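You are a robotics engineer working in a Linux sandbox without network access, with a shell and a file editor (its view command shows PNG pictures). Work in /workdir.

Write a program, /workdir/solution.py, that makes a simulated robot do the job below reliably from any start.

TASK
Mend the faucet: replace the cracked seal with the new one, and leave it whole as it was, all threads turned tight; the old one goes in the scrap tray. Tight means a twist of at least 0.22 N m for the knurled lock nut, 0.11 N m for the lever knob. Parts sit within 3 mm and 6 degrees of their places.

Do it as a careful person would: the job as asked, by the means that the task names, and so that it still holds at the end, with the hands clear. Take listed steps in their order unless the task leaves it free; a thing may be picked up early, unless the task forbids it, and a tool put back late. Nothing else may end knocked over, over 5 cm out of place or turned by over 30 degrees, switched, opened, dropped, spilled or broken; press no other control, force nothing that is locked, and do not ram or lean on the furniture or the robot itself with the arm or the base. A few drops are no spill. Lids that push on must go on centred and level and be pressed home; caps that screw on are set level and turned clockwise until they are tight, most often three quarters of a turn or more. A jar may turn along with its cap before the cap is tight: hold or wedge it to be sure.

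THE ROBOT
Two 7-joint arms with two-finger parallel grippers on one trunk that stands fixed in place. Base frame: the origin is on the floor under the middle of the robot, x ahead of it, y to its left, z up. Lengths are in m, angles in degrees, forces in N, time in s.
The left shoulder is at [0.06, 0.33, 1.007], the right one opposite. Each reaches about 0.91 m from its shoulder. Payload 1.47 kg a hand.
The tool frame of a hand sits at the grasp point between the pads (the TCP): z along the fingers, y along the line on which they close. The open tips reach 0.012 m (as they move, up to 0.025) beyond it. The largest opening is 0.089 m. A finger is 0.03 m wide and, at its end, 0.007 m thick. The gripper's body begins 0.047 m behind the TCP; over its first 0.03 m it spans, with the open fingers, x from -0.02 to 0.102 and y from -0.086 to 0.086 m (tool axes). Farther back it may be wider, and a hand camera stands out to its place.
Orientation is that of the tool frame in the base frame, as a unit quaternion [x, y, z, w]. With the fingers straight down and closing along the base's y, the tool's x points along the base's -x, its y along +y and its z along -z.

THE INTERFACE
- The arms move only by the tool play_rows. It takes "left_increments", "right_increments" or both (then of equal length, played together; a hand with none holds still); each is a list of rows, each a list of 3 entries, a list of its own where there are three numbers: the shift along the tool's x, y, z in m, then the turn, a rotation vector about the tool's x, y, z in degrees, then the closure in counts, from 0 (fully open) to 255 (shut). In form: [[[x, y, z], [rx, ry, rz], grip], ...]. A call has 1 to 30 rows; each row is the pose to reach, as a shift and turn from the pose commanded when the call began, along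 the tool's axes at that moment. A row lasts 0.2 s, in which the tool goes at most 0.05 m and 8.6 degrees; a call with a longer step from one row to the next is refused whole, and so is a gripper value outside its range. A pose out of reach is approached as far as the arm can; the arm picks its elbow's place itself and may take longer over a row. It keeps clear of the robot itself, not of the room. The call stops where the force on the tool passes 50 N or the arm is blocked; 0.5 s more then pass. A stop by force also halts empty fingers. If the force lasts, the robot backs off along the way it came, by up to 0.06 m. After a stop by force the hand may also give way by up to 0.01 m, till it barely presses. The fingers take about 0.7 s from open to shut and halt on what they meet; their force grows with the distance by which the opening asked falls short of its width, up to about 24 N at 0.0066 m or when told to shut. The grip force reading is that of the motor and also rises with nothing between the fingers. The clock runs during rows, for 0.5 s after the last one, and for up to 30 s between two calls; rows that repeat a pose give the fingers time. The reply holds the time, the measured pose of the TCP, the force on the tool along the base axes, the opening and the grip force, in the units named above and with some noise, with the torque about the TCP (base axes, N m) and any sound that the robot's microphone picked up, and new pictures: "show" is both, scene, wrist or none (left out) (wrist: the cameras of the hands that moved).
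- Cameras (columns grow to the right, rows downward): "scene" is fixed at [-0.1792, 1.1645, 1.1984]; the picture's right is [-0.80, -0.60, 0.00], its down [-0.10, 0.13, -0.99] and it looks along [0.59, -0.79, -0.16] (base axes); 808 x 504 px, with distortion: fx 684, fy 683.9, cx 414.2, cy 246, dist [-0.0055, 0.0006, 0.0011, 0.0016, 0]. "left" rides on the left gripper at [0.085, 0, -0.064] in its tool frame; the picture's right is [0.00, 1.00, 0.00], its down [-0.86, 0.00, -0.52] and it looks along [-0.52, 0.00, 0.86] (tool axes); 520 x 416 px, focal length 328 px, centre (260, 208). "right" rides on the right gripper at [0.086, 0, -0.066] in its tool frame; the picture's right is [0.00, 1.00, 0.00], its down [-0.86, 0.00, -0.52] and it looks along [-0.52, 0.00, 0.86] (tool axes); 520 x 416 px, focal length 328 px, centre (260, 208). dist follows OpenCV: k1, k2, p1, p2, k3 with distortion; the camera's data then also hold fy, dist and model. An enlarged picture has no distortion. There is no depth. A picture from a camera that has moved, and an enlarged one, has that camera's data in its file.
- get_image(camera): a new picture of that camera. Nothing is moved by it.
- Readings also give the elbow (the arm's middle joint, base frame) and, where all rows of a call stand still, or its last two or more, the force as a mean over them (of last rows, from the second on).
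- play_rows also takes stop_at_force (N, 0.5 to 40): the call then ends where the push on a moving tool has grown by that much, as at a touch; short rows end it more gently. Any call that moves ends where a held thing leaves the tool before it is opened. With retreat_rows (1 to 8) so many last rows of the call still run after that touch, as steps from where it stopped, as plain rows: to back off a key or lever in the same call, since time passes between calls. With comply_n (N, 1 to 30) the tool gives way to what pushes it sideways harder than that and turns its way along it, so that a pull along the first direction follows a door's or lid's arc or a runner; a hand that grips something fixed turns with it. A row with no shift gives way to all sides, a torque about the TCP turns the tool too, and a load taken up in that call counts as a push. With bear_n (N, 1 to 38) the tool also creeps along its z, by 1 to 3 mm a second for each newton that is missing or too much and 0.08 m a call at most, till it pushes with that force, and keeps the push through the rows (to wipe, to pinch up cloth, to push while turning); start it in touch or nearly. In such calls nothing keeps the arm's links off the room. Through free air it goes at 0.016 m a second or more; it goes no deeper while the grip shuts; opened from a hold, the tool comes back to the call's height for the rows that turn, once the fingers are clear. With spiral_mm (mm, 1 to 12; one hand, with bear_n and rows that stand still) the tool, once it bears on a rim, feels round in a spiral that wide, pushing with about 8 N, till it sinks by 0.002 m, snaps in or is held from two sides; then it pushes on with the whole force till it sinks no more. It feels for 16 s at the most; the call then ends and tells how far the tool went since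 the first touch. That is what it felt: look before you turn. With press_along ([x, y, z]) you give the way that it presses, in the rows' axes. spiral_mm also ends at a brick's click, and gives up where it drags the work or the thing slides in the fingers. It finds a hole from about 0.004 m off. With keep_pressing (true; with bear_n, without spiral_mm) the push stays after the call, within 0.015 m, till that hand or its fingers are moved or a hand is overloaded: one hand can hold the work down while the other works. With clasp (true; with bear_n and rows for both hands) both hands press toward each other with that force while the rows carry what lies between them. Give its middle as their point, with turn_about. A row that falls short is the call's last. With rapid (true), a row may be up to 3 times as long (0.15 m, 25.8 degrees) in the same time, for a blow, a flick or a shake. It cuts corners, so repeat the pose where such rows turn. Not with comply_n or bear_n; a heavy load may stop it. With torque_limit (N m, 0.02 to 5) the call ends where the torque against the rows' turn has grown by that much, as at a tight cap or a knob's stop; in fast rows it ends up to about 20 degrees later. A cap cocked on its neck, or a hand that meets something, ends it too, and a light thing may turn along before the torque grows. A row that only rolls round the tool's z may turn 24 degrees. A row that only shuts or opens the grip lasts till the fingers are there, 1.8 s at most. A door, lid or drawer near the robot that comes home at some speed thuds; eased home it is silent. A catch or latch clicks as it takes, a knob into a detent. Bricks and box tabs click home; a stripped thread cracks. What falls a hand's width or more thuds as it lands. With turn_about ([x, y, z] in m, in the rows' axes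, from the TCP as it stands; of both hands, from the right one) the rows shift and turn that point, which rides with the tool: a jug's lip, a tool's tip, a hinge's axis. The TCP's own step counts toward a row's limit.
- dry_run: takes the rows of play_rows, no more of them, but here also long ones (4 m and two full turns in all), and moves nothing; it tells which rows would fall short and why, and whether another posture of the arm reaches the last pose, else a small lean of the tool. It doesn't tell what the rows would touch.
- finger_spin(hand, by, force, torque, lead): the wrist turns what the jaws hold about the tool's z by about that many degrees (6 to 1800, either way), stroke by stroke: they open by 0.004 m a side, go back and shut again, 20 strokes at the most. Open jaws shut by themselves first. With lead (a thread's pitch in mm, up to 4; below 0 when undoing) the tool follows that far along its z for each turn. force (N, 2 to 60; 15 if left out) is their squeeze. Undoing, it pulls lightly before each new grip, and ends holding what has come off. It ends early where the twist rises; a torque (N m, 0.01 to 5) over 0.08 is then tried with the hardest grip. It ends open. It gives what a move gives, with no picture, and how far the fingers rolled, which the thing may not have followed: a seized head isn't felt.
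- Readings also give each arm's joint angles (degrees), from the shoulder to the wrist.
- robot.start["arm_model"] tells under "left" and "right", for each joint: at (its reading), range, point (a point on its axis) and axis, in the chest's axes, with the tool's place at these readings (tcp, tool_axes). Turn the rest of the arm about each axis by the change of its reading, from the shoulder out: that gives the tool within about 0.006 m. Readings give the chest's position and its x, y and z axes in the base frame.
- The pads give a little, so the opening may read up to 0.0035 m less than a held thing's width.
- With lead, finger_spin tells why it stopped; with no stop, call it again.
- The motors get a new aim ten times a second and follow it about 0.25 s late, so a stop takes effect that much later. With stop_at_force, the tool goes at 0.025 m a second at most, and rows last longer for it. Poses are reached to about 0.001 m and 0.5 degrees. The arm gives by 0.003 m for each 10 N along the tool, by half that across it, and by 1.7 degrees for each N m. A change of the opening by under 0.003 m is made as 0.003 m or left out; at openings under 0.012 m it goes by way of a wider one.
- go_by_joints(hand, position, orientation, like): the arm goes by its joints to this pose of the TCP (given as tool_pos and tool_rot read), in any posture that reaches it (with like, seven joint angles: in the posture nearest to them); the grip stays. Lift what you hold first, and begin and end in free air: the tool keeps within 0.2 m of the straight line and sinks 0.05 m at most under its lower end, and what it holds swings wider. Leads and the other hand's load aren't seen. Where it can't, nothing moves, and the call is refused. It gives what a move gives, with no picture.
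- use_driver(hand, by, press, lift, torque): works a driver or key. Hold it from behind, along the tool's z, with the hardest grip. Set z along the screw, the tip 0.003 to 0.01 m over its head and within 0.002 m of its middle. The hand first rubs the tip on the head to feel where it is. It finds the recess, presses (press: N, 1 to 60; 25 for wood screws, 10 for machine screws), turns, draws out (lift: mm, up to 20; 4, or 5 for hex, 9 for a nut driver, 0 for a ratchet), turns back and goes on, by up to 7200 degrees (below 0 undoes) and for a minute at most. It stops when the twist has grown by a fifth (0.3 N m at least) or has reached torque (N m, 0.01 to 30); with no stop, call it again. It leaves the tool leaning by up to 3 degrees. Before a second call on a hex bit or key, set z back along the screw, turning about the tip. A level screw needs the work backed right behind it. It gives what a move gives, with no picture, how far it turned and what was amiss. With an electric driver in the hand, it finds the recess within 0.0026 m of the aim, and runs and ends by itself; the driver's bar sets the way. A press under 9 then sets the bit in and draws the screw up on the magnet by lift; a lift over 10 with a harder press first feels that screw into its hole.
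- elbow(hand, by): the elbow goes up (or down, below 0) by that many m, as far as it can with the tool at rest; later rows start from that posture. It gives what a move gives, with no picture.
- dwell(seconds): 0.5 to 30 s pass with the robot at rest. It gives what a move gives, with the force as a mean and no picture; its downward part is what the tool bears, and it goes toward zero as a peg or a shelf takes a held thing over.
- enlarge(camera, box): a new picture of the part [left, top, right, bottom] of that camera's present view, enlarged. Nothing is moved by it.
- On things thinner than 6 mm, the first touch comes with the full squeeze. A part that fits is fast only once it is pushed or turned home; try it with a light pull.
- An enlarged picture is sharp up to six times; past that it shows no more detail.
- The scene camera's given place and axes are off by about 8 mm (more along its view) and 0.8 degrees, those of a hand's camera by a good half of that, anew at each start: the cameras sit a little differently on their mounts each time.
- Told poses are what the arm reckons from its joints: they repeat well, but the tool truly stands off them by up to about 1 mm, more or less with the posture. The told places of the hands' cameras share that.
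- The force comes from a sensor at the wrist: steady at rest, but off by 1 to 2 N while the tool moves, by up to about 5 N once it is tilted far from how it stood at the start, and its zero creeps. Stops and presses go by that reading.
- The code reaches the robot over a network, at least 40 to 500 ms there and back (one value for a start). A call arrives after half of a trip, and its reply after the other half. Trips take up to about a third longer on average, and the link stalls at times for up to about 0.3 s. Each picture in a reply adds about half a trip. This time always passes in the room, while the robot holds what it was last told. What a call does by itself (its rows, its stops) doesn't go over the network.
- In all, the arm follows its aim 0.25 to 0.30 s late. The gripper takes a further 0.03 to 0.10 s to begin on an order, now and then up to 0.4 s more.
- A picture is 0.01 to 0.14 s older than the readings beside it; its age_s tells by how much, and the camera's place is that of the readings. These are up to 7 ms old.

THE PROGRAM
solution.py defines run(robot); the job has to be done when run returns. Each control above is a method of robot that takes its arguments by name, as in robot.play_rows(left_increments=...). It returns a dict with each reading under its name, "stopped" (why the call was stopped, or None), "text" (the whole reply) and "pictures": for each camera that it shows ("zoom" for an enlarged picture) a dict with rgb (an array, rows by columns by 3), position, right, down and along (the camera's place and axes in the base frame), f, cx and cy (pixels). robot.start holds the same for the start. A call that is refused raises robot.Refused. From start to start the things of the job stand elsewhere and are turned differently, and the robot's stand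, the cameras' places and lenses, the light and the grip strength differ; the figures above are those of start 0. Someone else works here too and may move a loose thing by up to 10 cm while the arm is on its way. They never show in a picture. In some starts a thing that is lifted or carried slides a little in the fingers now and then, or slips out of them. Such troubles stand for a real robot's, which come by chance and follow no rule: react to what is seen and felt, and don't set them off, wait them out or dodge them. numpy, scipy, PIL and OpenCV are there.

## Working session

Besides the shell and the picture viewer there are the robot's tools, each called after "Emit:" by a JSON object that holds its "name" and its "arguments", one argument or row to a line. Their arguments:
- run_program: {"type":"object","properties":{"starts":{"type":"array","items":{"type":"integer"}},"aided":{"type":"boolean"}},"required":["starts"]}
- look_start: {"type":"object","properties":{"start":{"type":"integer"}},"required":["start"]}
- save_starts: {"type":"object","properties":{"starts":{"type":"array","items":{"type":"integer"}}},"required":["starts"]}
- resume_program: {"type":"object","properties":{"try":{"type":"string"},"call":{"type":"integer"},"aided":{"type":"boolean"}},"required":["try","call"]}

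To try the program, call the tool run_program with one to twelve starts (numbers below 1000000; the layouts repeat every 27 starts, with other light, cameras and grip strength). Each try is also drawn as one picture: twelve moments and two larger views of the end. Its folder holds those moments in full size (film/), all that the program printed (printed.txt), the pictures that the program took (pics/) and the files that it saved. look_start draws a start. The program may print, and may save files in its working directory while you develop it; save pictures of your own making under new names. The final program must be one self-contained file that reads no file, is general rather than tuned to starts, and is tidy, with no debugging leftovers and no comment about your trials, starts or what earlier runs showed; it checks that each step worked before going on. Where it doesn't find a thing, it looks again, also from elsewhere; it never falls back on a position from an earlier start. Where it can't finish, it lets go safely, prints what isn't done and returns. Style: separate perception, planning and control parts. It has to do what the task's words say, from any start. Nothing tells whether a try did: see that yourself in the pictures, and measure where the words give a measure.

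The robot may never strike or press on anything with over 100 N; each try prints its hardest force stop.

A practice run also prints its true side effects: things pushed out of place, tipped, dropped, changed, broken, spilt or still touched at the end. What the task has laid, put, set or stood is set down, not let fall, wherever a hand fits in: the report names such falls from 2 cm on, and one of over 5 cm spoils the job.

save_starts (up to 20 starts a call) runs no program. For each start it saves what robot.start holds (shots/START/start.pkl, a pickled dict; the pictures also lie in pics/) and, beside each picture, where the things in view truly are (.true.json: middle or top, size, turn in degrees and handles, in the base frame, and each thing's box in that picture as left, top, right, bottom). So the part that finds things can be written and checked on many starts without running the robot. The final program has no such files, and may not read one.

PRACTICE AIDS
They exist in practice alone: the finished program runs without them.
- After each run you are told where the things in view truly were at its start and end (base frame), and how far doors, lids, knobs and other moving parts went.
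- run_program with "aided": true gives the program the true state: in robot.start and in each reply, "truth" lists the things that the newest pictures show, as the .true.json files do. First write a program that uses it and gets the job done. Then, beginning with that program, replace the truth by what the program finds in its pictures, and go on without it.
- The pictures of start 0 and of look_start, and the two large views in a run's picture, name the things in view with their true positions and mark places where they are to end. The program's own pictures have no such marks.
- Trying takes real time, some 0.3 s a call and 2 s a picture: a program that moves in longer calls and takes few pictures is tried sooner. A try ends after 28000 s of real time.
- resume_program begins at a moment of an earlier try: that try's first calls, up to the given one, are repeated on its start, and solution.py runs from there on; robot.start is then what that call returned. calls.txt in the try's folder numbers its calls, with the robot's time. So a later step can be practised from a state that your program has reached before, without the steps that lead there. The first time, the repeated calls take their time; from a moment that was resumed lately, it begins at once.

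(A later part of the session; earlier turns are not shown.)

```bash
cd /workdir/dev; head -c 29000 src/f_job.py
```

```text
# =============================================================================
# The job
# =============================================================================

TURNS = 6  # of both threads
DRAG = 1.3  # how far the lock nut takes the spout along as it gets tight


def need(value, complaint):
    if value is None:
        raise Failure(complaint)
    return value


def search_pattern(step, rings=2):
    """Level offsets: none, then rings of growing size."""
    return [np.zeros(3)] + [ring * step * heading(angle) for ring in range(1, rings + 1)
                            for angle in (0, 180, 90, 270, 45, 225, 135, 315)[:4 * ring]]


class Survey:
    """Finds the faucet, calibrates the working hand's camera on it, and maps the bench."""

    def __init__(self, robot):
        self.robot = robot
        self.arms = [Arm(robot, side) for side in ("left", "right")]

    def slab(self):
        """Where the speckled slab is, from where it shows in several pictures."""
        sightings, first = [], [arm.pose for arm in self.arms]
        views = [arm.camera.view(self.robot.start["pictures"][arm.side], arm.width) for arm in self.arms]
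        for shift in ((0.06, 0.1, 0), (0.1, -0.1, 0), (0.12, 0, -0.06), None):
            sightings += [(view.pose.origin, view.ray(pixel)) for view in views if (pixel := slab_pixel(view)) is not None]
            for i, one in enumerate(sightings):
                for other in sightings[:i]:
                    point, miss = meeting_point(*np.array([one, other]).transpose(1, 0, 2))
                    if one[1] @ other[1] < 0.985 and miss < 0.02 and 0.2 < (point - one[0]) @ one[1] < 1.2:
                        return point
            if shift is not None:
                for arm, pose in zip(self.arms, first):
                    arm.slide_to(pose.origin + shift)
                views = [arm.look() for arm in self.arms]
        raise Failure("the faucet is not to be seen")

    def run(self):
        slab = self.slab()
        arm, idle = sorted(self.arms, key=lambda one: span(one.chain.shoulder, slab))
        side = np.sign(idle.chain.shoulder[1])
        idle.swing_to(tool_pose(idle.chain.shoulder + [0.36, 0.25 * side, 0.12], 35 * side))
        outward = arm.chain.outward(slab)
        arm.swing_to(arm.camera.tool_for(slab, 0.45, outward, 31))
        overview = arm.look()
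        slab = overview.on_level(need(slab_pixel(overview), "the faucet's slab is not to be seen from above"), slab[2])
        dot = self.calibrate(arm, slab + UP * (DOT_LEVEL - SLAB_TOP), outward)
        foot = dot - UP * DOT_LEVEL
        return arm, self.map(arm, Bench(foot, TableMap(foot)), outward)

    def calibrate(self, arm, dot, outward):
        """Looks at the knob's red dot from all sides and touches it. Returns where it is."""
        sightings = []
        for aside, tilt in (((0, 0.08, 0), 31), ((-0.02, -0.08, 0), 22), ((-0.06, 0, 0), 40), ((0.02, 0, 0), 31)):
            if len(sightings) < 2:
                arm.move(arm.camera.tool_for(dot + turn("z", outward) @ aside, 0.25, outward, tilt))
                view = arm.look_at(dot, 0.06)
                if (pixel := sight_dot(view, dot, 0.05)) is not None:
                    sightings.append((view, pixel))
        if len(sightings) < 2:
            raise Failure("the knob's red dot is not to be seen")
        dot, miss = meeting_point(np.array([view.pose.origin for view, _ in sightings]),
                                  np.array([view.ray(pixel) for view, pixel in sightings]))
        if miss > 0.004:
            raise Failure("the views of the knob do not agree")
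        for angle, height in ((-130, 0.04), (-45, 0.015), (45, 0.04), (130, 0.015), (90, 0.04), (0, 0.02), (-90, 0.04)):
            if len(sightings) < 6:
                arm.move(tool_pose(dot + UP * max(height, 0.04), outward + angle))
                arm.move(tool_pose(dot + UP * height, outward + angle))
                view = arm.look_at(dot, 0.025)
                if (pixel := sight_dot(view, dot, 0.018)) is not None:
                    sightings.append((view, pixel))
                arm.rise_to(dot[2] + 0.04)
        if len(sightings) < 5:
            raise Failure("the knob's red dot is not to be seen from near")
        dot, _ = calibrate(arm.camera, sightings, dot)
        arm.move(tool_pose(dot + UP * 0.04, outward))
        arm.jaws(0)
        if not arm.feel_along(-UP * 0.028, 2, 0.001):
            raise Failure("the knob is not felt where it is seen")
        top = arm.pose.origin[2] - tip_reach(0)
        arm.rise_to(top + 0.042)
        arm.jaws(FULL_OPENING)
        dot, misfit = calibrate(arm.camera, sightings, dot, top + 0.0003)
        if misfit > 2:
            raise Failure("the hand's camera cannot be calibrated")
        return dot

    def map(self, arm, bench, outward):
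        foot = bench.foot
        arm.move(arm.camera.tool_for(foot, 0.46, outward, 31))
        view = arm.look()
        view.wood = arm.camera.wood = table_tint(view, foot)
        faucet = fit_yaw(view, FAUCET, Pose(foot), 180)
        spout = fit_yaw(view, TUBE, bench.on_post(SPOUT.seat), 180)
        lever = fit_yaw(view, HANDLE, bench.on_post(LEVER.seat, faucet.pose.yaw), 8)
        trace('yaws', faucet.pose.yaw, faucet.score, spout.pose.yaw, spout.score, lever.pose.yaw, lever.score, view.wood)
        if min(faucet.score, spout.score, lever.score) < 0.15:
            raise Failure("it cannot be made out how the faucet is turned")
        bench.yaw, bench.spout_yaw, bench.lever_yaw = faucet.pose.yaw, spout.pose.yaw, lever.pose.yaw
        bench.peg = faucet.pose.to_world(PEG_FROM_FAUCET)
        bench.places = {part: bench.seat(part) for part in (KNOB, LEVER, DOME, NUT, GLIDE, SPOUT)}
        planner, views = Planner(arm.chain, arm.camera, bench), [view]
        for angle in (-110, 120):
            pose = planner.viewpoint(foot + 0.15 * heading(outward + angle), 0.46)
            if pose is not None:
                arm.move(pose)
                views.append(arm.look())
        for view in views:
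            bench.table.add(view)
            bench.tray = bench.tray or find_tray(view, foot[2])
            if NEW_SEAL not in bench.places:
                if seal := find_lying(view, NEW_SEAL, Pose(view.on_level(view.centre, foot[2])), 0.24):
                    bench.places[NEW_SEAL] = seal
        return bench


class Hand:
    """Finds, takes, carries and sets down things on the bench with one arm."""

    def __init__(self, arm, bench):
        self.arm, self.bench = arm, bench
        self.planner = Planner(arm.chain, arm.camera, bench)
        self.hold = None

    def go(self, goal):
        """Goes to the goal over the things on the bench."""
        opening = self.hold.width if self.hold else max(self.arm.width, 0.03)
        for pose in need(self.planner.route(self.arm.aim, goal, opening, self.hold), "there is no free way for the hand"):
            self.arm.move(pose, step=0.03 if self.hold else 0.045)
        trace('at', self.arm.pose.origin, tool_angles(self.arm.pose.axes).round(1), self.arm.joints)

    def look_down_at(self, point, distance=0.33):
        pose = self.planner.viewpoint(point, distance)
        if pose is None:
            return None
        self.go(pose)
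        return self.arm.look()

    def _lookouts(self, near):
        """Points of the table to search around: where a thing was, then all around the faucet."""
        foot = self.bench.foot
        ring = [foot + 0.2 * heading(self.arm.chain.outward(foot) + angle) for angle in (-110, 180, 110, -55, 55)]
        near = [at_height(near, foot[2])] if near is not None else []
        return near + sorted(ring, key=lambda point: span(point, (near or [foot])[0]))

    def find(self, part, near=None):
        """Searches the bench for a part that lies flat, and notes its place."""
        bench = self.bench
        bench.places.pop(part, None)
        self.arm.jaws(FULL_OPENING)
        for point in self._lookouts(near):
            if view := self.look_down_at(point):
                pose = find_lying(view, part, Pose(point), 0.16)
                if pose and all(span(pose.origin, other.origin) > 0.015 for other in bench.places.values()):
                    bench.places[part] = pose
                    return pose
        raise Failure(f"the {part.name} is not to be found")

    def find_tray(self):
        bench = self.bench
        for point in self._lookouts(bench.tray and bench.tray.origin):
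            if (view := self.look_down_at(point, 0.36)) and (tray := find_tray(view, bench.foot[2])):
                bench.tray = tray
                return tray
        raise Failure("the scrap tray is not to be found")

    def _shape_held(self):
        return seal_shape(self.arm.width) if self.hold.part.rubber else self.hold.part.shape

    def measure(self, reach, swing):
        """How the held part sits in the jaws now."""
        part, pose = self.hold.part, self.hold.pose
        middle = (self.arm.pose * pose).to_world([0, 0, part.shape.height * 0.6])
        view = self.arm.look_at(middle, max(part.shape.radius, 0.02) + reach + 0.006)
        fit = fit_held(view, self._shape_held(), pose, reach, swing, np.zeros(3) if part is SPOUT else None,
                       [(POST, Pose(self.bench.foot))])
        change = pose.inverse() * fit.pose
        trace('held', part.name, fit.pose.origin, 'change', change.origin * 1000, Rotation.from_matrix(change.axes).as_rotvec(degrees=True).round(1), fit.score, 'world', self.arm.pose * fit.pose)
        return fit

    def close_on(self, part, pose):
        """Shuts the jaws on the part at that pose. Returns whether they hold it."""
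        soft = part.rubber and span(pose.origin, self.bench.foot) > 0.02
        self.arm.jaws(SOFT_GRIP if soft else 0)
        trace('grip', part.name, self.arm.width, self.arm.force)
        if not soft and not -0.004 < self.arm.width - part.width < 0.0035:
            return False
        if part not in (LEVER, SPOUT):
            pose = upright(pose.origin, tool_angles(self.arm.pose.axes)[0])
        self.hold = Hold(part, self.arm.pose.inverse() * pose, self.arm.width)
        self.bench.places.pop(part, None)
        return True

    def release(self, opening=None):
        self.arm.jaws(opening or self.hold.part.width + 0.012)
        self.hold = None

    def has_dropped(self):
        return self.arm.width < self.hold.width - 0.008

    def is_steady(self):
        """Whether the held part still sits as it did when it was taken."""
        if self.has_dropped():
            return False
        before, now = self.hold.seen, self.measure(0.004, 5)
        change = before.pose.inverse() * now.pose
        loose = 3 if self.hold.part.rubber else 1
        return now.score > max(0.15, 0.5 * before.score) and np.linalg.norm(change.origin) < 0.0016 * loose \
            and change.lean < 3.5 * loose

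    def take(self, part):
        """Takes a lying part off the table and lifts it a little. Returns whether it is held."""
        arm, bench, opening = self.arm, self.bench, part.width + 0.013
        pose = bench.places.get(part) or self.find(part)
        for attempt in range(6):
            grasp = need(self.planner.grasp(part, pose, opening), f"the hand cannot get at the {part.name}")
            arm.jaws(opening + 0.01)
            self.go(grasp.shifted(UP * 0.06))
            seen = find_lying(arm.look_at(pose.origin + UP * 0.005, 0.075 if part is LEVER else 0.05), part, pose, 0.018)
            if seen and span(seen.origin, pose.origin) < 0.006 and (part is not LEVER or abs(wrap(seen.yaw - pose.yaw)) < 6):
                break
            pose = bench.places[part] = seen or self.find(part, pose.origin)
        else:
            raise Failure(f"the {part.name} does not stay where it is seen")
        yaw, tilt, _ = tool_angles(grasp.axes)
        grasp = grip_pose(part, seen.origin, yaw + wrap(seen.yaw - pose.yaw) * (part is LEVER), tilt)
        bench.places[part] = seen
        arm.jaws(opening)
        arm.move(grasp.shifted(UP * (part.shape.height + 0.003)))
        growth = (tip_reach(SOFT_GRIP if part.rubber else part.width) - tip_reach(opening)) * np.cos(np.radians(tilt))
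        touching = grasp.origin[2] - part.grab - (tip_reach(part.width) - tip_reach(opening)) * np.cos(np.radians(tilt))
        arm.feel(Pose(at_height(grasp.origin, touching - 0.004), grasp.axes), 2.5, 0.002)
        error = arm.pose.origin[2] - touching
        trace('table touch', error * 1000)
        if abs(error) < 0.003:
            arm.move(Pose(at_height(grasp.origin, arm.pose.origin[2] + growth + part.grab), grasp.axes))
            lying = Pose(seen.origin + UP * error, seen.axes)
            if self.close_on(part, lying):
                self.hold.pose.origin[1] = 0.0
                self.hold.seen = self.measure(0.004, 5)
                arm.rise_to(arm.aim.origin[2] + 0.05)
                return True
        arm.jaws(opening)
        arm.rise_to(grasp.origin[2] + 0.06)
        return False

    def set_down(self):
        """Sets the held part on a bare place of the table, or notes where it fell."""
        arm, bench, hold = self.arm, self.bench, self.hold
        part, tried = hold.part, []
        while not self.has_dropped():
            if len(tried) == 6:
                raise Failure(f"there is no free place for the {part.name}")
            place = need(self.planner.parking(hold, tried), f"there is no free place for the {part.name}")
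            tried.append(place.origin)
            goal = hold.tool_at(place)
            self.go(goal.shifted(UP * 0.075))
            view = arm.look()
            bench.table.revise(view, place.origin, 0.045, [(Shape(ring_section(0, 34, 34)), (view.tool * hold.pose).shifted(-UP * 0.006))])
            trace('park', part.name, place, bench.table.room_at(place.origin))
            if part is not LEVER and bench.table.room_at(place.origin) < part.shape.radius + 0.006:
                continue
            arm.move(goal.shifted(UP * 0.032))
            if not self.has_dropped():
                arm.feel(goal.shifted(-UP * 0.03), 2.5, 0.003)
                trace('down', (arm.pose.origin - goal.origin) * 1000)
            break
        fell_at = (arm.pose * hold.pose).origin
        self.release(part.width + 0.016)
        arm.rise_to(bench.foot[2] + 0.085)
        guess = upright(at_height(fell_at, bench.foot[2]), (arm.pose * hold.pose).yaw)
        pose = find_lying(arm.look_at(guess.origin, 0.075 if part is LEVER else 0.06), part, guess, 0.028)
        bench.places[part] = pose or self.find(part, fell_at)

    def fetch(self, part, over_post):
        """Brings a lying part over the post, held upright and steady; `over_post` is its pose there."""
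        for _ in range(8):
            if not self.take(part):
                continue
            if tool_angles(self.arm.aim.axes)[1] < 3 and self.is_steady():
                self.go(self.hold.tool_at(over_post))
                if self.is_steady():
                    return
            self.set_down()
        raise Failure(f"the {part.name} cannot be brought to the faucet")


class Repair:
    """The steps of the repair."""

    def __init__(self, arm, bench):
        self.arm, self.bench = arm, bench
        self.hand = Hand(arm, bench)
        self.planner = self.hand.planner
        self.outward = arm.chain.outward(bench.foot)
        self.clear = bench.foot[2] + POST_TOP + 0.012

    def steps(self):
        taken_off = (KNOB, LEVER, DOME, NUT, GLIDE)
        steps = [(f"take off the {part.name}", self.take_off, part) for part in taken_off]
        steps += [("set the spout and its top seal on the peg", self.park_spout),
                  ("put the cracked seal in the scrap tray", self.scrap_old_seal),
                  ("fit the new seal", self.fit_new_seal),
                  ("put back the spout and its top seal", self.return_spout)]
        steps += [("put back the glide ring", self.put_back, GLIDE), ("put back the knurled lock nut", self.lock_spout)]
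        return steps + [(f"put back the {part.name}", self.put_back, part) for part in (DOME, LEVER, KNOB)]

    # ---- looking at the faucet

    def sight_post(self):
        """Where the bare post stands for the hand in its present posture."""
        foot = self.bench.foot
        fit = fit_shape(self.arm.look_at(foot + UP * 0.17, 0.035), POST, Pose(foot), level_slides(0.003))
        trace('post', (fit.pose.origin - foot) * 1000, fit.score)
        return fit.pose.origin if fit.score > 0.15 else foot

    def height_on_post(self, part, low, high):
        """How far over its seat the part is seen on the post, or None."""
        seat = self.bench.seat(part)
        middle = seat.shifted(UP * (low + high) / 2)
        view = self.arm.look_at(middle.origin + UP * part.shape.height, 0.03 + (high - low) / 2)
        bodies = [(POST, Pose(self.bench.foot))] * (part is not KNOB)
        fit = fit_shape(view, part.shape, middle, [slide(UP * (high - low) / 2), *level_slides(0.001)], bodies, costs=[0, 0.03, 0.03],
                        accept=lambda pose: has_colour(view, part, pose, bodies))
        trace('on post', part.name, (fit.pose.origin - seat.origin) * 1000, fit.score, getattr(view, 'colour', None))
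        return fit.pose.origin[2] - seat.origin[2] if fit.score > 0.17 else None

    def over_post(self, yaw=None):
        """Takes the empty hand up over the post."""
        self.arm.rise_to(self.clear + 0.035)
        self.hand.go(tool_pose(at_height(self.bench.foot, self.clear + 0.04), self.outward if yaw is None else yaw))

    # ---- taking apart

    def lever_side(self):
        """The hand's yaw for the lever: along its handle, whichever way the wrist does better."""
        yaw = self.bench.lever_yaw
        return yaw if abs(wrap(yaw - self.outward)) < 135 else yaw + 180

    def unscrew(self, part, opening):
        """Undoes the part stroke by stroke until a light pull lifts it. Returns whether it is held."""
        arm, seat = self.arm, self.bench.seat(part)
        for stroke in range(26):
            pose = seat.shifted(UP * min(stroke, 14) * part.pitch / 2)
            if stroke:
                arm.roll(180, step=20, free=True)
            arm.move(grip_pose(part, pose.origin, self.outward - 90))
            if not self.hand.close_on(part, pose):
                return False
            arm.roll(-180, part.pitch / 2)
            before = arm.pose.origin[2]
            if not arm.feel_along(UP * 0.005, 6, 0.001) and arm.pose.origin[2] > before + 0.002:
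                trace('free after', stroke + 1)
                return not self.hand.has_dropped()
            self.hand.release(opening)
        raise Failure(f"the {part.name} does not come off its thread")

    def take_off(self, part):
        arm, hand, bench, opening = self.arm, self.hand, self.bench, part.width + 0.013
        for _ in range(4):
            yaw = self.lever_side() if part is LEVER else self.outward - 90 * bool(part.pitch)
            seat = bench.seat(part)
            arm.jaws(opening)
            self.over_post(yaw)
            arm.move(grip_pose(part, seat.origin, yaw).shifted(UP * (part.shape.height + 0.003)))
            if arm.feel(grip_pose(part, seat.origin, yaw), 8, 0.004):
                raise Failure(f"something is in the way of the fingers at the {part.name}")
            if self.unscrew(part, opening) if part.pitch else hand.close_on(part, seat):
                hand.hold.seen = hand.measure(0.004, 5)
                rise = self.clear - (arm.aim * hand.hold.pose).origin[2]
                if not arm.feel_along(UP * rise, 10, 0.005) and not hand.has_dropped():
                    hand.is_steady()
                    hand.set_down()
                    return
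            hand.release(opening) if hand.hold else arm.jaws(opening)
            self.over_post()
            if self.height_on_post(part, -0.002, 0.012) is None:
                hand.find(part, bench.foot)
                return
        raise Failure(f"the {part.name} does not come off")

    # ---- the spout

    def grip_spout(self, guess):
        """Takes the spout by its tube where it stands on the post or the peg."""
        arm, hand = self.arm, self.hand
        bodies = [(POST, Pose(self.bench.foot))]
        for _ in range(3):
            arm.jaws(0.045)
            hand.go((guess * SPOUT_HELD.inverse()).shifted(UP * 0.07))
            fit = fit_yaw(arm.look(), TUBE, guess, 25, bodies)
            trace('spout', fit.pose, fit.score)
            if fit.score < 0.2:
                raise Failure("the spout is not to be seen where it was left")
            guess = fit.pose
            grasp = guess * SPOUT_HELD.inverse()
            arm.move(grasp.shifted(UP * 0.04))
            if not arm.feel(grasp, 5, 0.004) and hand.close_on(SPOUT, guess):
                hand.hold.pose = SPOUT_HELD
                return
        raise Failure("the spout cannot be gripped")

    def remeasure_spout(self, reach=0.006, swing=6):
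        """Updates how the spout sits in the jaws; it swings between the pads at the lightest knock."""
        hand = self.hand
        if hand.has_dropped():
            raise Failure("the spout has slipped out of the fingers")
        fit = hand.measure(reach, swing)
        if fit.score < 0.3:
            fit = max(fit, hand.measure(0.03, 15), key=lambda one: one.score)
        if fit.score < 0.2:
            raise Failure("it cannot be made out how the spout sits in the fingers")
        hand.hold.pose = fit.pose

    def lift_spout(self, top):
        """Draws the held spout off the post or peg whose top is at that height."""
        arm, hand = self.arm, self.hand
        for _ in range(5):
            self.remeasure_spout()
            pose = arm.aim * hand.hold.pose
            if pose.origin[2] > top + 0.008:
                return
            level = upright(pose.origin, pose.yaw)
            if pose.lean > 2.5:
                arm.feel(hand.hold.tool_at(level), 6, 0.002)
            arm.feel_along(UP * (top + 0.016 - pose.origin[2]), 12, 0.004)
        raise Failure("the spout does not come off")

    def enter_spout(self, seat, entry):
        """Lowers the held spout until its bore, a close fit from the height `entry` down, is on the post or peg."""
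        arm, hand = self.arm, self.hand
        leaning = seat.nudged(swivel(0.5 * np.cross(heading(seat.yaw), UP)))

        def tool_for(z, offset):
            return hand.hold.tool_at(Pose(at_height(seat.origin + turn("z", seat.yaw) @ offset, z), leaning.axes))

        for offset in search_pattern(0.0007) * 2:
            for _ in range(5):
                self.remeasure_spout()
                z = (arm.pose * hand.hold.pose).origin[2]
                if z < entry + 0.008:
                    break
                arm.move(tool_for(z, offset))
                arm.feel(tool_for(entry + 0.004, offset), 3, 0.004)
            arm.move(tool_for(entry + 0.003, offset))
            arm.feel(tool_for(entry - 0.012, offset), 3.5, 0.001)
            z = (arm.pose * hand.hold.pose).origin[2]
            trace('enter spout', z - entry, offset * 1000, arm.force)
            if z < entry - 0.006:
                return
            arm.rise_to(arm.aim.origin[2] + entry + 0.004 - z)
        raise Failure("the spout does not go on")

    def seat_spout(self, seat):
        """Pushes the entered spout down; where it sticks, eases the side load and lifts its tube a little."""
        arm, hand = self.arm, self.hand
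        arm.rest()
        free = arm.force
        for _ in range(6):
            hub = arm.aim * hand.hold.pose
            arm.feel_along(UP * (seat.origin[2] - 0.002 - hub.origin[2]), 7, 0.0025)
            hub = arm.pose * hand.hold.pose
            trace('seat spout', hub.origin[2] - seat.origin[2], arm.force - free)
            if hub.origin[2] < seat.origin[2] + 0.002:
                return
            ease = 0.00025 * (arm.force - free) * [1, 1, 0] + UP * 0.001
            tube_up = swivel(0.7 * np.cross(heading(seat.yaw), UP), hub.to_world([0, 0, 0.02]) - arm.aim.origin)
            arm.play([arm.aim.nudged(tube_up).shifted(ease)] * 2)

    def spout_height(self, seat):
        """How far over its seat the spout is seen, from the hand's place over its tube."""
        view = self.arm.look_at(seat.origin + UP * 0.065, 0.045)
        bodies = [(POST, Pose(self.bench.foot))]
        fit = fit_shape(view, SPOUT.shape, seat.shifted(UP * 0.025), [slide(UP * 0.03), *level_slides(0.001)], bodies,
                        accept=lambda pose: has_colour(view, SPOUT, pose, bodies))
        trace('spout height', (fit.pose.origin - seat.origin) * 1000, fit.score)
        if fit.score < 0.2:
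            raise Failure("the spout with its top seal is not to be seen")
        return fit.pose.origin[2] - seat.origin[2]

    def carry_spout(self, seat, top, entry):
        """Carries the held spout to the seat, lowers it there and lets go."""
        arm, hand = self.arm, self.hand
        hand.go(hand.hold.tool_at(Pose(at_height(seat.origin, top + 0.02), seat.axes)))
        self.enter_spout(seat, entry)
        for _ in range(4):
            self.seat_spout(seat)
            hand.release(0.045)
            self.bench.places[SPOUT] = seat
            arm.rise_to(arm.aim.origin[2] + 0.07)
            height = self.spout_height(seat)
            if height < 0.004:
                return
            self.grip_spout(seat.shifted(UP * height))
        raise Failure("the spout does not go down to its seat")

    def park_spout(self):
        arm, hand, bench = self.arm, self.hand, self.bench
        seat = need(self.planner.peg_pose(), "the spout cannot be set on its peg")
        hand.go((seat * SPOUT_HELD.inverse()).shifted(UP * 0.07))
        fit = fit_shape(arm.look_at(bench.peg + UP * 0.05, 0.055), PEG, upright(bench.peg, bench.yaw),
                        [*level_slides(0.02)], contrast=0.06)
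        trace('peg', fit.pose, fit.score)
        if fit.score < 0.2:
            raise Failure("the peg is not to be seen")
        bench.peg = fit.pose.origin
        seat = upright(bench.peg + UP * PEG_FOOT, seat.yaw)
        self.grip_spout(bench.seat(SPOUT))
        self.lift_spout(bench.foot[2] + POST_TOP)
        self.carry_spout(seat, bench.foot[2] + PEG_TOP, bench.foot[2] + PEG_TOP - 0.002)

    def return_spout(self):
        arm, hand, bench = self.arm, self.hand, self.bench
        seat = bench.on_post(SPOUT.seat, bench.spout_yaw + DRAG)
        hand.go((seat * SPOUT_HELD.inverse()).shifted(UP * 0.095))
        seat = upright(self.sight_post() + UP * SPOUT.seat, seat.yaw)
        self.grip_spout(bench.places[SPOUT])
        self.lift_spout(bench.foot[2] + PEG_TOP)
        self.carry_spout(seat, bench.foot[2] + POST_TOP, bench.foot[2] + SHOULDER - 0.001)

    def spout_error(self):
        """By how much the spout is turned from how it was found."""
        bench = self.bench
        self.hand.go(self.arm.camera.tool_for(bench.foot, 0.42, self.outward, 31))
        fit = fit_yaw(self.arm.look(), TUBE, bench.seat(SPOUT), 40)
        trace('spout yaw', fit.pose.yaw, fit.score)
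        if fit.score < 0.2:
            raise Failure("the spout is not to be seen")
        return wrap(fit.pose.yaw - bench.spout_yaw)

    def swivel_spout(self, wanted):
        """Swivels the loose spout until it is turned by `wanted` from how it was found."""
        arm, bench = self.arm, self.bench
        held = tool_pose(tube_point(0.11), 180, 22).inverse()
        for _ in range(3):
            error = self.spout_error()
            if abs(error - wanted) < 1:
                return
            grasps = [bench.on_post(SPOUT.seat, bench.spout_yaw + angle) * held.inverse()
                      for angle in np.linspace(error, wanted, 3 + int(abs(error - wanted)))]
            arm.jaws(0.045)
            self.hand.go(grasps[0].shifted(UP * 0.04))
            if not arm.feel(grasps[0], 5, 0.004):
                arm.jaws(0)
                arm.play(grasps[1:], stop_at_force=8)
            arm.jaws(0.045)
            arm.rise_to(arm.aim.origin[2] + 0.07)

    # ---- the seals

    def steep_approach(self, yaw):
        """Brings the steeply tilted, open hand over the post. Returns where the post stands for it."""
        above = grip_pose(OLD_SEAL, self.bench.foot + UP * 0.2, yaw, STEEP).shifted(UP * 0.03)
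        self.hand.go(tool_pose(above.origin, yaw, 30))
        self.arm.move(above)
        self.arm.move(above.shifted(-UP * 0.07))
        return self.sight_post()

    def cock_on_shoulder(self, push):
        """Lets the held ring, which is around the thread, hang aslant on the post's shoulder."""
        arm = self.arm
        arm.feel_along(push * 0.007, 2.5, 0.001)
        trace('side', arm.pose.origin, arm.stop_reason[:20])
        arm.feel_along(-UP * 0.012, 2, 0.001)
        trace('shoulder', arm.pose.origin, arm.stop_reason[:20])
        self.hand.release(0.062)

    def lift_old_seal(self,
```

```bash
cd /workdir/dev; tail -c +28900 src/f_job.py; cat build.py mkres.py ed.py
```

```text
 arm.pose.origin, arm.stop_reason[:20])
        self.hand.release(0.062)

    def lift_old_seal(self, yaw):
        """Lifts the cracked seal off the post. Returns whether the jaws hold it."""
        arm, hand, forward = self.arm, self.hand, heading(yaw)
        arm.jaws(0.062)
        foot = self.steep_approach(yaw)
        seat = Pose(foot + UP * OLD_SEAL.seat)
        grasp = grip_pose(OLD_SEAL, seat.origin, yaw, STEEP, lift=-0.002)
        arm.move(grasp.shifted(UP * 0.02))
        arm.feel(grasp, 4, 0.002)
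        trace('at old seal', (arm.pose.origin - grasp.origin) * 1000, arm.joints)
        if not hand.close_on(OLD_SEAL, seat):
            arm.jaws(0.062)
            arm.rise_to(self.clear + 0.02)
            return False
        arm.feel_along(UP * 0.081, 10, 0.005)
        self.cock_on_shoulder(-forward)
        cocked = foot - 0.0015 * forward + UP * (SHOULDER - 0.003)
        axes = tool_axes(yaw, 42)
        arm.feel(Pose(cocked - axes @ [0.003, 0, 0.003], axes), 8, 0.004)
        if not hand.close_on(OLD_SEAL, Pose(cocked)):
            arm.jaws(0.062)
            arm.rise_to(self.clear + 0.03)
            return False
        arm.feel_along(0.002 * forward + UP * 0.012, 10, 0.002)
        arm.move(arm.aim.shifted(UP * 0.1), step=0.015)
        trace('old seal up', arm.width)
        hand.hold.width = arm.width
        hand.hold.pose = Pose([0.003, 0, 0.016], tool_axes(0, 25).T)
        if arm.width < 0.012:
            hand.release(0.062)
        return hand.hold is not None

    def scrap_old_seal(self):
        arm, hand, bench = self.arm, self.hand, self.bench
        yaw = need(self.planner.steep_yaw(), "the hand cannot get at the cracked seal")
        hand.find_tray()
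        if not any(self.lift_old_seal(yaw) for _ in range(4)):
            raise Failure("the cracked seal does not come off")
        for _ in range(4):
            goal = need(self.planner.over_tray(hand.hold.pose.origin), "the scrap tray is out of reach")
            hand.go(goal.shifted(UP * 0.13))
            tray = find_tray(arm.look(), bench.foot[2])
            if tray and span(tray.origin, bench.tray.origin) < 0.008:
                break
            bench.tray = tray or hand.find_tray()
        arm.move(goal.shifted(UP * 0.04))
        arm.feel(goal.shifted(-UP * 0.012), 2, 0.003)
        trace('in tray', (arm.pose.origin - goal.origin) * 1000, arm.width)
        hand.release(0.056)
        arm.rise_to(goal.origin[2] + 0.08)
        view = arm.look_at(bench.tray.origin, 0.07)
        find_lying(view, OLD_SEAL, bench.tray.shifted(UP * TRAY_FLOOR), 0.028)

    def leave_post(self, yaw):
        """Takes the steeply tilted hand up and away from the post."""
        self.arm.rise_to(self.clear + 0.03)
        self.arm.move(tool_pose(self.arm.aim.origin + UP * 0.01, yaw, 30))

    def hang_new_seal(self, yaw):
        """Fetches the new seal and hangs it on the post's shoulder, where it can be gripped from the side."""
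        self.hand.fetch(NEW_SEAL, upright(at_height(self.bench.foot, self.clear + 0.004), yaw))
        self.arm.feel(self.hand.hold.tool_at(self.bench.on_post(SHOULDER + 0.004, yaw)), 3, 0.004)
        trace('new seal at thread', self.arm.pose.origin, self.arm.width, self.arm.stop_reason[:20])
        self.cock_on_shoulder(heading(yaw))

    def lower_new_seal(self, foot, yaw):
        """Takes the seal where it hangs, if it does, and carries it down the post."""
        arm, hand = self.arm, self.hand
        seat = Pose(foot + UP * NEW_SEAL.seat)
        seated = grip_pose(NEW_SEAL, seat.origin, yaw, STEEP, lift=-0.001)
        entry = seated.shifted(UP * (SHOULDER + 0.004 - NEW_SEAL.seat))
        middle, axes = seated.to_local(seat.origin + UP * 0.0045), tool_axes(yaw, 48)
        arm.feel(Pose(foot + 0.0015 * heading(yaw) + UP * (SHOULDER - 0.003) - axes @ middle, axes), 8, 0.004)
        if not hand.close_on(NEW_SEAL, seat):
            arm.jaws(0.062)
            arm.move(entry.shifted(UP * 0.012))
            return
        arm.feel_along(UP * 0.006, 5, 0.002)
        arm.feel(entry, 6, 0.002)
        arm.rest()
        free = arm.force
        for offset in search_pattern(0.0008, 1):
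            arm.feel(entry.shifted(offset), 4, 0.001)
            arm.feel(entry.shifted(offset - UP * 0.016), 9, 0.001)
            trace('new seal in', offset * 1000, (arm.pose.origin - entry.origin) * 1000, arm.force - free)
            if arm.pose.origin[2] < entry.origin[2] - 0.012:
                break
            arm.rise_to(entry.origin[2])
        for _ in range(5):
            arm.play([arm.aim.shifted(0.0003 * (arm.force - free) * [1, 1, 0])] * 2)
            arm.feel_along(UP * (seated.origin[2] - arm.aim.origin[2]), 7, 0.003)
            trace('new seal down', (arm.pose.origin - seated.origin) * 1000, arm.force - free)
            if arm.pose.origin[2] < seated.origin[2] + 0.005:
                break
        hand.release(0.062)
        arm.rise_to(arm.aim.origin[2] + 0.017)

    def press_seal_home(self, foot, yaw):
        """Presses on the seal from above with half open jaws. Returns how far over its seat it is felt."""
        arm = self.arm
        on_top = grip_pose(NEW_SEAL, foot + UP * NEW_SEAL.seat, yaw, STEEP, lift=NEW_SEAL.shape.height)
        arm.move(Pose(at_height(on_top.origin, arm.aim.origin[2]), on_top.axes))
        arm.jaws(0.044)
        arm.feel(on_top.shifted(-UP * 0.012), 10, 0.003)
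        height = arm.pose.origin[2] - on_top.origin[2]
        trace('pressed', height * 1000, arm.force, arm.stop_reason[:20])
        arm.rise_to(arm.aim.origin[2] + 0.006)
        arm.jaws(0.062)
        return height

    def fit_new_seal(self):
        yaw = need(self.planner.steep_yaw(), "the hand cannot get at the seal's seat")
        self.arm.jaws(0.062)
        foot, height = self.steep_approach(yaw), -np.inf
        for _ in range(5):
            if height < 0:
                self.leave_post(yaw)
                self.hang_new_seal(yaw)
            self.lower_new_seal(foot, yaw)
            height = self.press_seal_home(foot, yaw)
            if abs(height) < 0.004:
                self.leave_post(yaw)
                return
        raise Failure("the new seal does not go down to its seat")

    # ---- building up

    def lower_onto_post(self, part, yaw, rest):
        """Lowers the held part until it is `rest` over its seat, feeling round where it catches."""
        arm, hand = self.arm, self.hand
        seat = self.bench.seat(part).origin
        for offset in search_pattern(0.0007):
            goal = hand.hold.tool_at(upright(seat + offset, yaw))
            arm.move(Pose(at_height(goal.origin, arm.aim.origin[2]), goal.axes))
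            arm.feel(goal.shifted(-UP * 0.003), 4, 0.0025)
            if rest + 0.002 < arm.pose.origin[2] - goal.origin[2] < part.catch - 0.002:
                arm.feel_along(-UP * (arm.pose.origin[2] - goal.origin[2] + 0.002), 10, 0.002)
            height = arm.pose.origin[2] - goal.origin[2]
            trace('lowered', part.name, offset * 1000, height * 1000, arm.force)
            if hand.has_dropped():
                return False
            if height < rest + 0.002:
                return True
            arm.rise_to(arm.aim.origin[2] + 0.003)
        return False

    def bears_twist(self, part):
        """Whether the part holds out against well over its twist; the pads may first slide to its flats."""
        arm, hand, seat = self.arm, self.hand, self.bench.seat(part)
        arm.move(grip_pose(part, seat.origin, self.outward + 30))
        arm.rest()
        zero, twists = arm.torque[2], [0.0]
        if not hand.close_on(part, seat):
            raise Failure(f"the {part.name} cannot be gripped")
        while len(twists) < 55 and twists[-1] < 1.4 * part.twist:
            arm.roll(0.6)
            moving = arm.torque[2]
            arm.rest()
            twists.append(min(moving, arm.torque[2]) - zero)
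        trace('twists', np.round(twists, 2))
        hand.release()
        return twists[-1] >= 1.4 * part.twist

    def screw_down(self, part, height):
        """Screws on the part, which is `height` over its seat, until it is tight."""
        arm, seat = self.arm, self.bench.seat(part)
        self.hand.hold = None
        for _ in range(7):
            rolled = arm.spin(720, part.pitch, 1.4 * part.twist)
            tight = bool(arm.stop_reason)
            height = max(0.0, height - rolled / 360 * part.pitch)
            trace('spin', rolled, height * 1000, arm.pose.origin, arm.joints[6], arm.stop_reason)
            arm.jaws(part.width + 0.013)
            arm.roll(wrap(tool_angles(arm.aim.axes)[0] - self.outward) - 30, step=20, free=True)
            arm.move(grip_pose(part, seat.origin + UP * height, self.outward + 30))
            if tight and self.bears_twist(part):
                return
        raise Failure(f"the {part.name} does not get tight")

    def put_back(self, part):
        arm, hand, bench = self.arm, self.hand, self.bench
        yaw = bench.lever_yaw if part is LEVER else self.outward + 30 * bool(part.pitch)
        for _ in range(4):
            hand.fetch(part, upright(at_height(bench.foot, self.clear), yaw))
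            if self.lower_onto_post(part, yaw, TURNS * part.pitch):
                break
            arm.rise_to(self.clear + 0.03)
            hand.set_down()
        else:
            raise Failure(f"the {part.name} does not go on")
        if part.pitch:
            self.screw_down(part, TURNS * part.pitch)
        else:
            hand.release()
        bench.places[part] = bench.seat(part)
        self.over_post(yaw if part is LEVER else None)
        self.height_on_post(part, -0.003, 0.01)

    def lock_spout(self):
        """Puts back the lock nut so that it locks the spout turned as it was found."""
        arm, hand, seat = self.arm, self.hand, self.bench.seat(NUT)
        self.swivel_spout(DRAG)
        self.put_back(NUT)
        for _ in range(2):
            if abs(self.spout_error()) < 1.6:
                return
            arm.jaws(NUT.width + 0.013)
            self.over_post(self.outward - 90)
            arm.feel(grip_pose(NUT, seat.origin, self.outward - 90), 8, 0.004)
            if hand.close_on(NUT, seat):
                arm.roll(-180, NUT.pitch / 2)
                hand.release()
                self.over_post()
                self.swivel_spout(DRAG)
                arm.jaws(NUT.width + 0.013)
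                self.over_post()
                arm.feel(grip_pose(NUT, seat.origin, self.outward), 8, 0.004)
                self.screw_down(NUT, NUT.pitch / 2)
                self.bench.places[NUT] = seat
                self.over_post()


def run(robot):
    steps, done = [("find the faucet",)], 0
    try:
        repair = Repair(*Survey(robot).run())
        steps = repair.steps()
        for name, step, *arguments in steps:
            trace('=====', name)
            step(*arguments)
            done += 1
        print("The faucet is mended.")
    except (Failure, robot.Refused) as trouble:
        print(f"Stopped: {trouble}. Not done: " + "; ".join(step[0] for step in steps[done:]) + ".")
"""build.py [final] [job file]: concatenates src/*.py into ../solution.py (with the dev harness unless 'final')."""
import sys,glob,re
final='final' in sys.argv
extra=[a for a in sys.argv[1:] if a.endswith('.py')]
txt=''.join(open(f).read() for f in sorted(glob.glob('/workdir/dev/src/*.py')))
open('/workdir/dev/main.py','w').write(txt+'\n\ndef trace(*a): pass\n')
if final:
    txt='\n'.join(l for l in txt.split('\n') if not l.lstrip().startswith('trace(')).rstrip('\n')+'\n'
else:
    txt+='\n'+''.join(open(f).read() for f in extra)+open('/workdir/dev/harness.py').read()
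open('/workdir/solution.py','w').write(txt)
compile(txt,'solution.py','exec'); print('lines',txt.count('\n'))
"""mkres.py run call: writes res_state.py (state of that run at the last step boundary <= call) for resume experiments"""
import sys,pickle,base64,glob,zlib
d=glob.glob(f'/workdir/runs/{sys.argv[1]}')[0]; call=int(sys.argv[2]); S=pickle.load(open(d+'/log.pkl','rb'))
start=S['log'][0][2]
if 'arm_model' not in start: raise SystemExit('resumed run')
start={k:v for k,v in start.items() if k!='truth'}
k=max(k for k in S['extra'] if k<=call); state=pickle.loads(S['extra'][k])
grip=[l[1]['left_increments'][-1][2] for l in S['log'][:call+1] if 'left_increments' in l[1]][-1]
blob=base64.b64encode(zlib.compress(pickle.dumps((start,state,grip)))).decode()
open('res_state.py','w').write('''
def restore(robot):
    import pickle,base64,zlib,types
    start,d,grip=pickle.loads(zlib.decompress(base64.b64decode(%r)))
    for p in start['pictures'].values(): p['rgb']=np.zeros((416,520,3),np.uint8)
    arm=Arm(types.SimpleNamespace(start=start),d['side']); arm.robot=robot; arm.grip=grip
    arm.camera.mount=Pose(*d['mount']); arm.camera.wood=d['wood']
    arm.rest(); arm._resync()
    PARTS={p.name:p for p in (KNOB,LEVER,DOME,NUT,GLIDE,TOP_SEAL,OLD_SEAL,NEW_SEAL,SPOUT)}
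    b=Bench(d['foot'],TableMap(d['foot']),*d['yaws'],d['peg'],d['tray'] and Pose(*d['tray']),{PARTS[k]:Pose(*v) for k,v in d['places'].items()})
    b.table.bare=d['bare']; b.table._update()
    repair=Repair(arm,b); steps=repair.steps()
    return repair,steps[[s[0] for s in steps].index(d['step']):]
def play_steps(steps):
    for name,step,*arguments in steps:
        trace('=====',name); step(*arguments)
'''%blob)
print(d,'step',state['step'],'from call',k,'grip',grip)
def sub(f,a,b):
    f='/workdir/dev/src/'+{'a':'a_base','b':'b_shapes','c':'c_perception','d':'d_planning','e':'e_control','f':'f_job'}[f]+'.py' if len(f)==1 else f
    s=open(f).read(); assert s.count(a)==1,(f,s.count(a),a); open(f,'w').write(s.replace(a,b))
```

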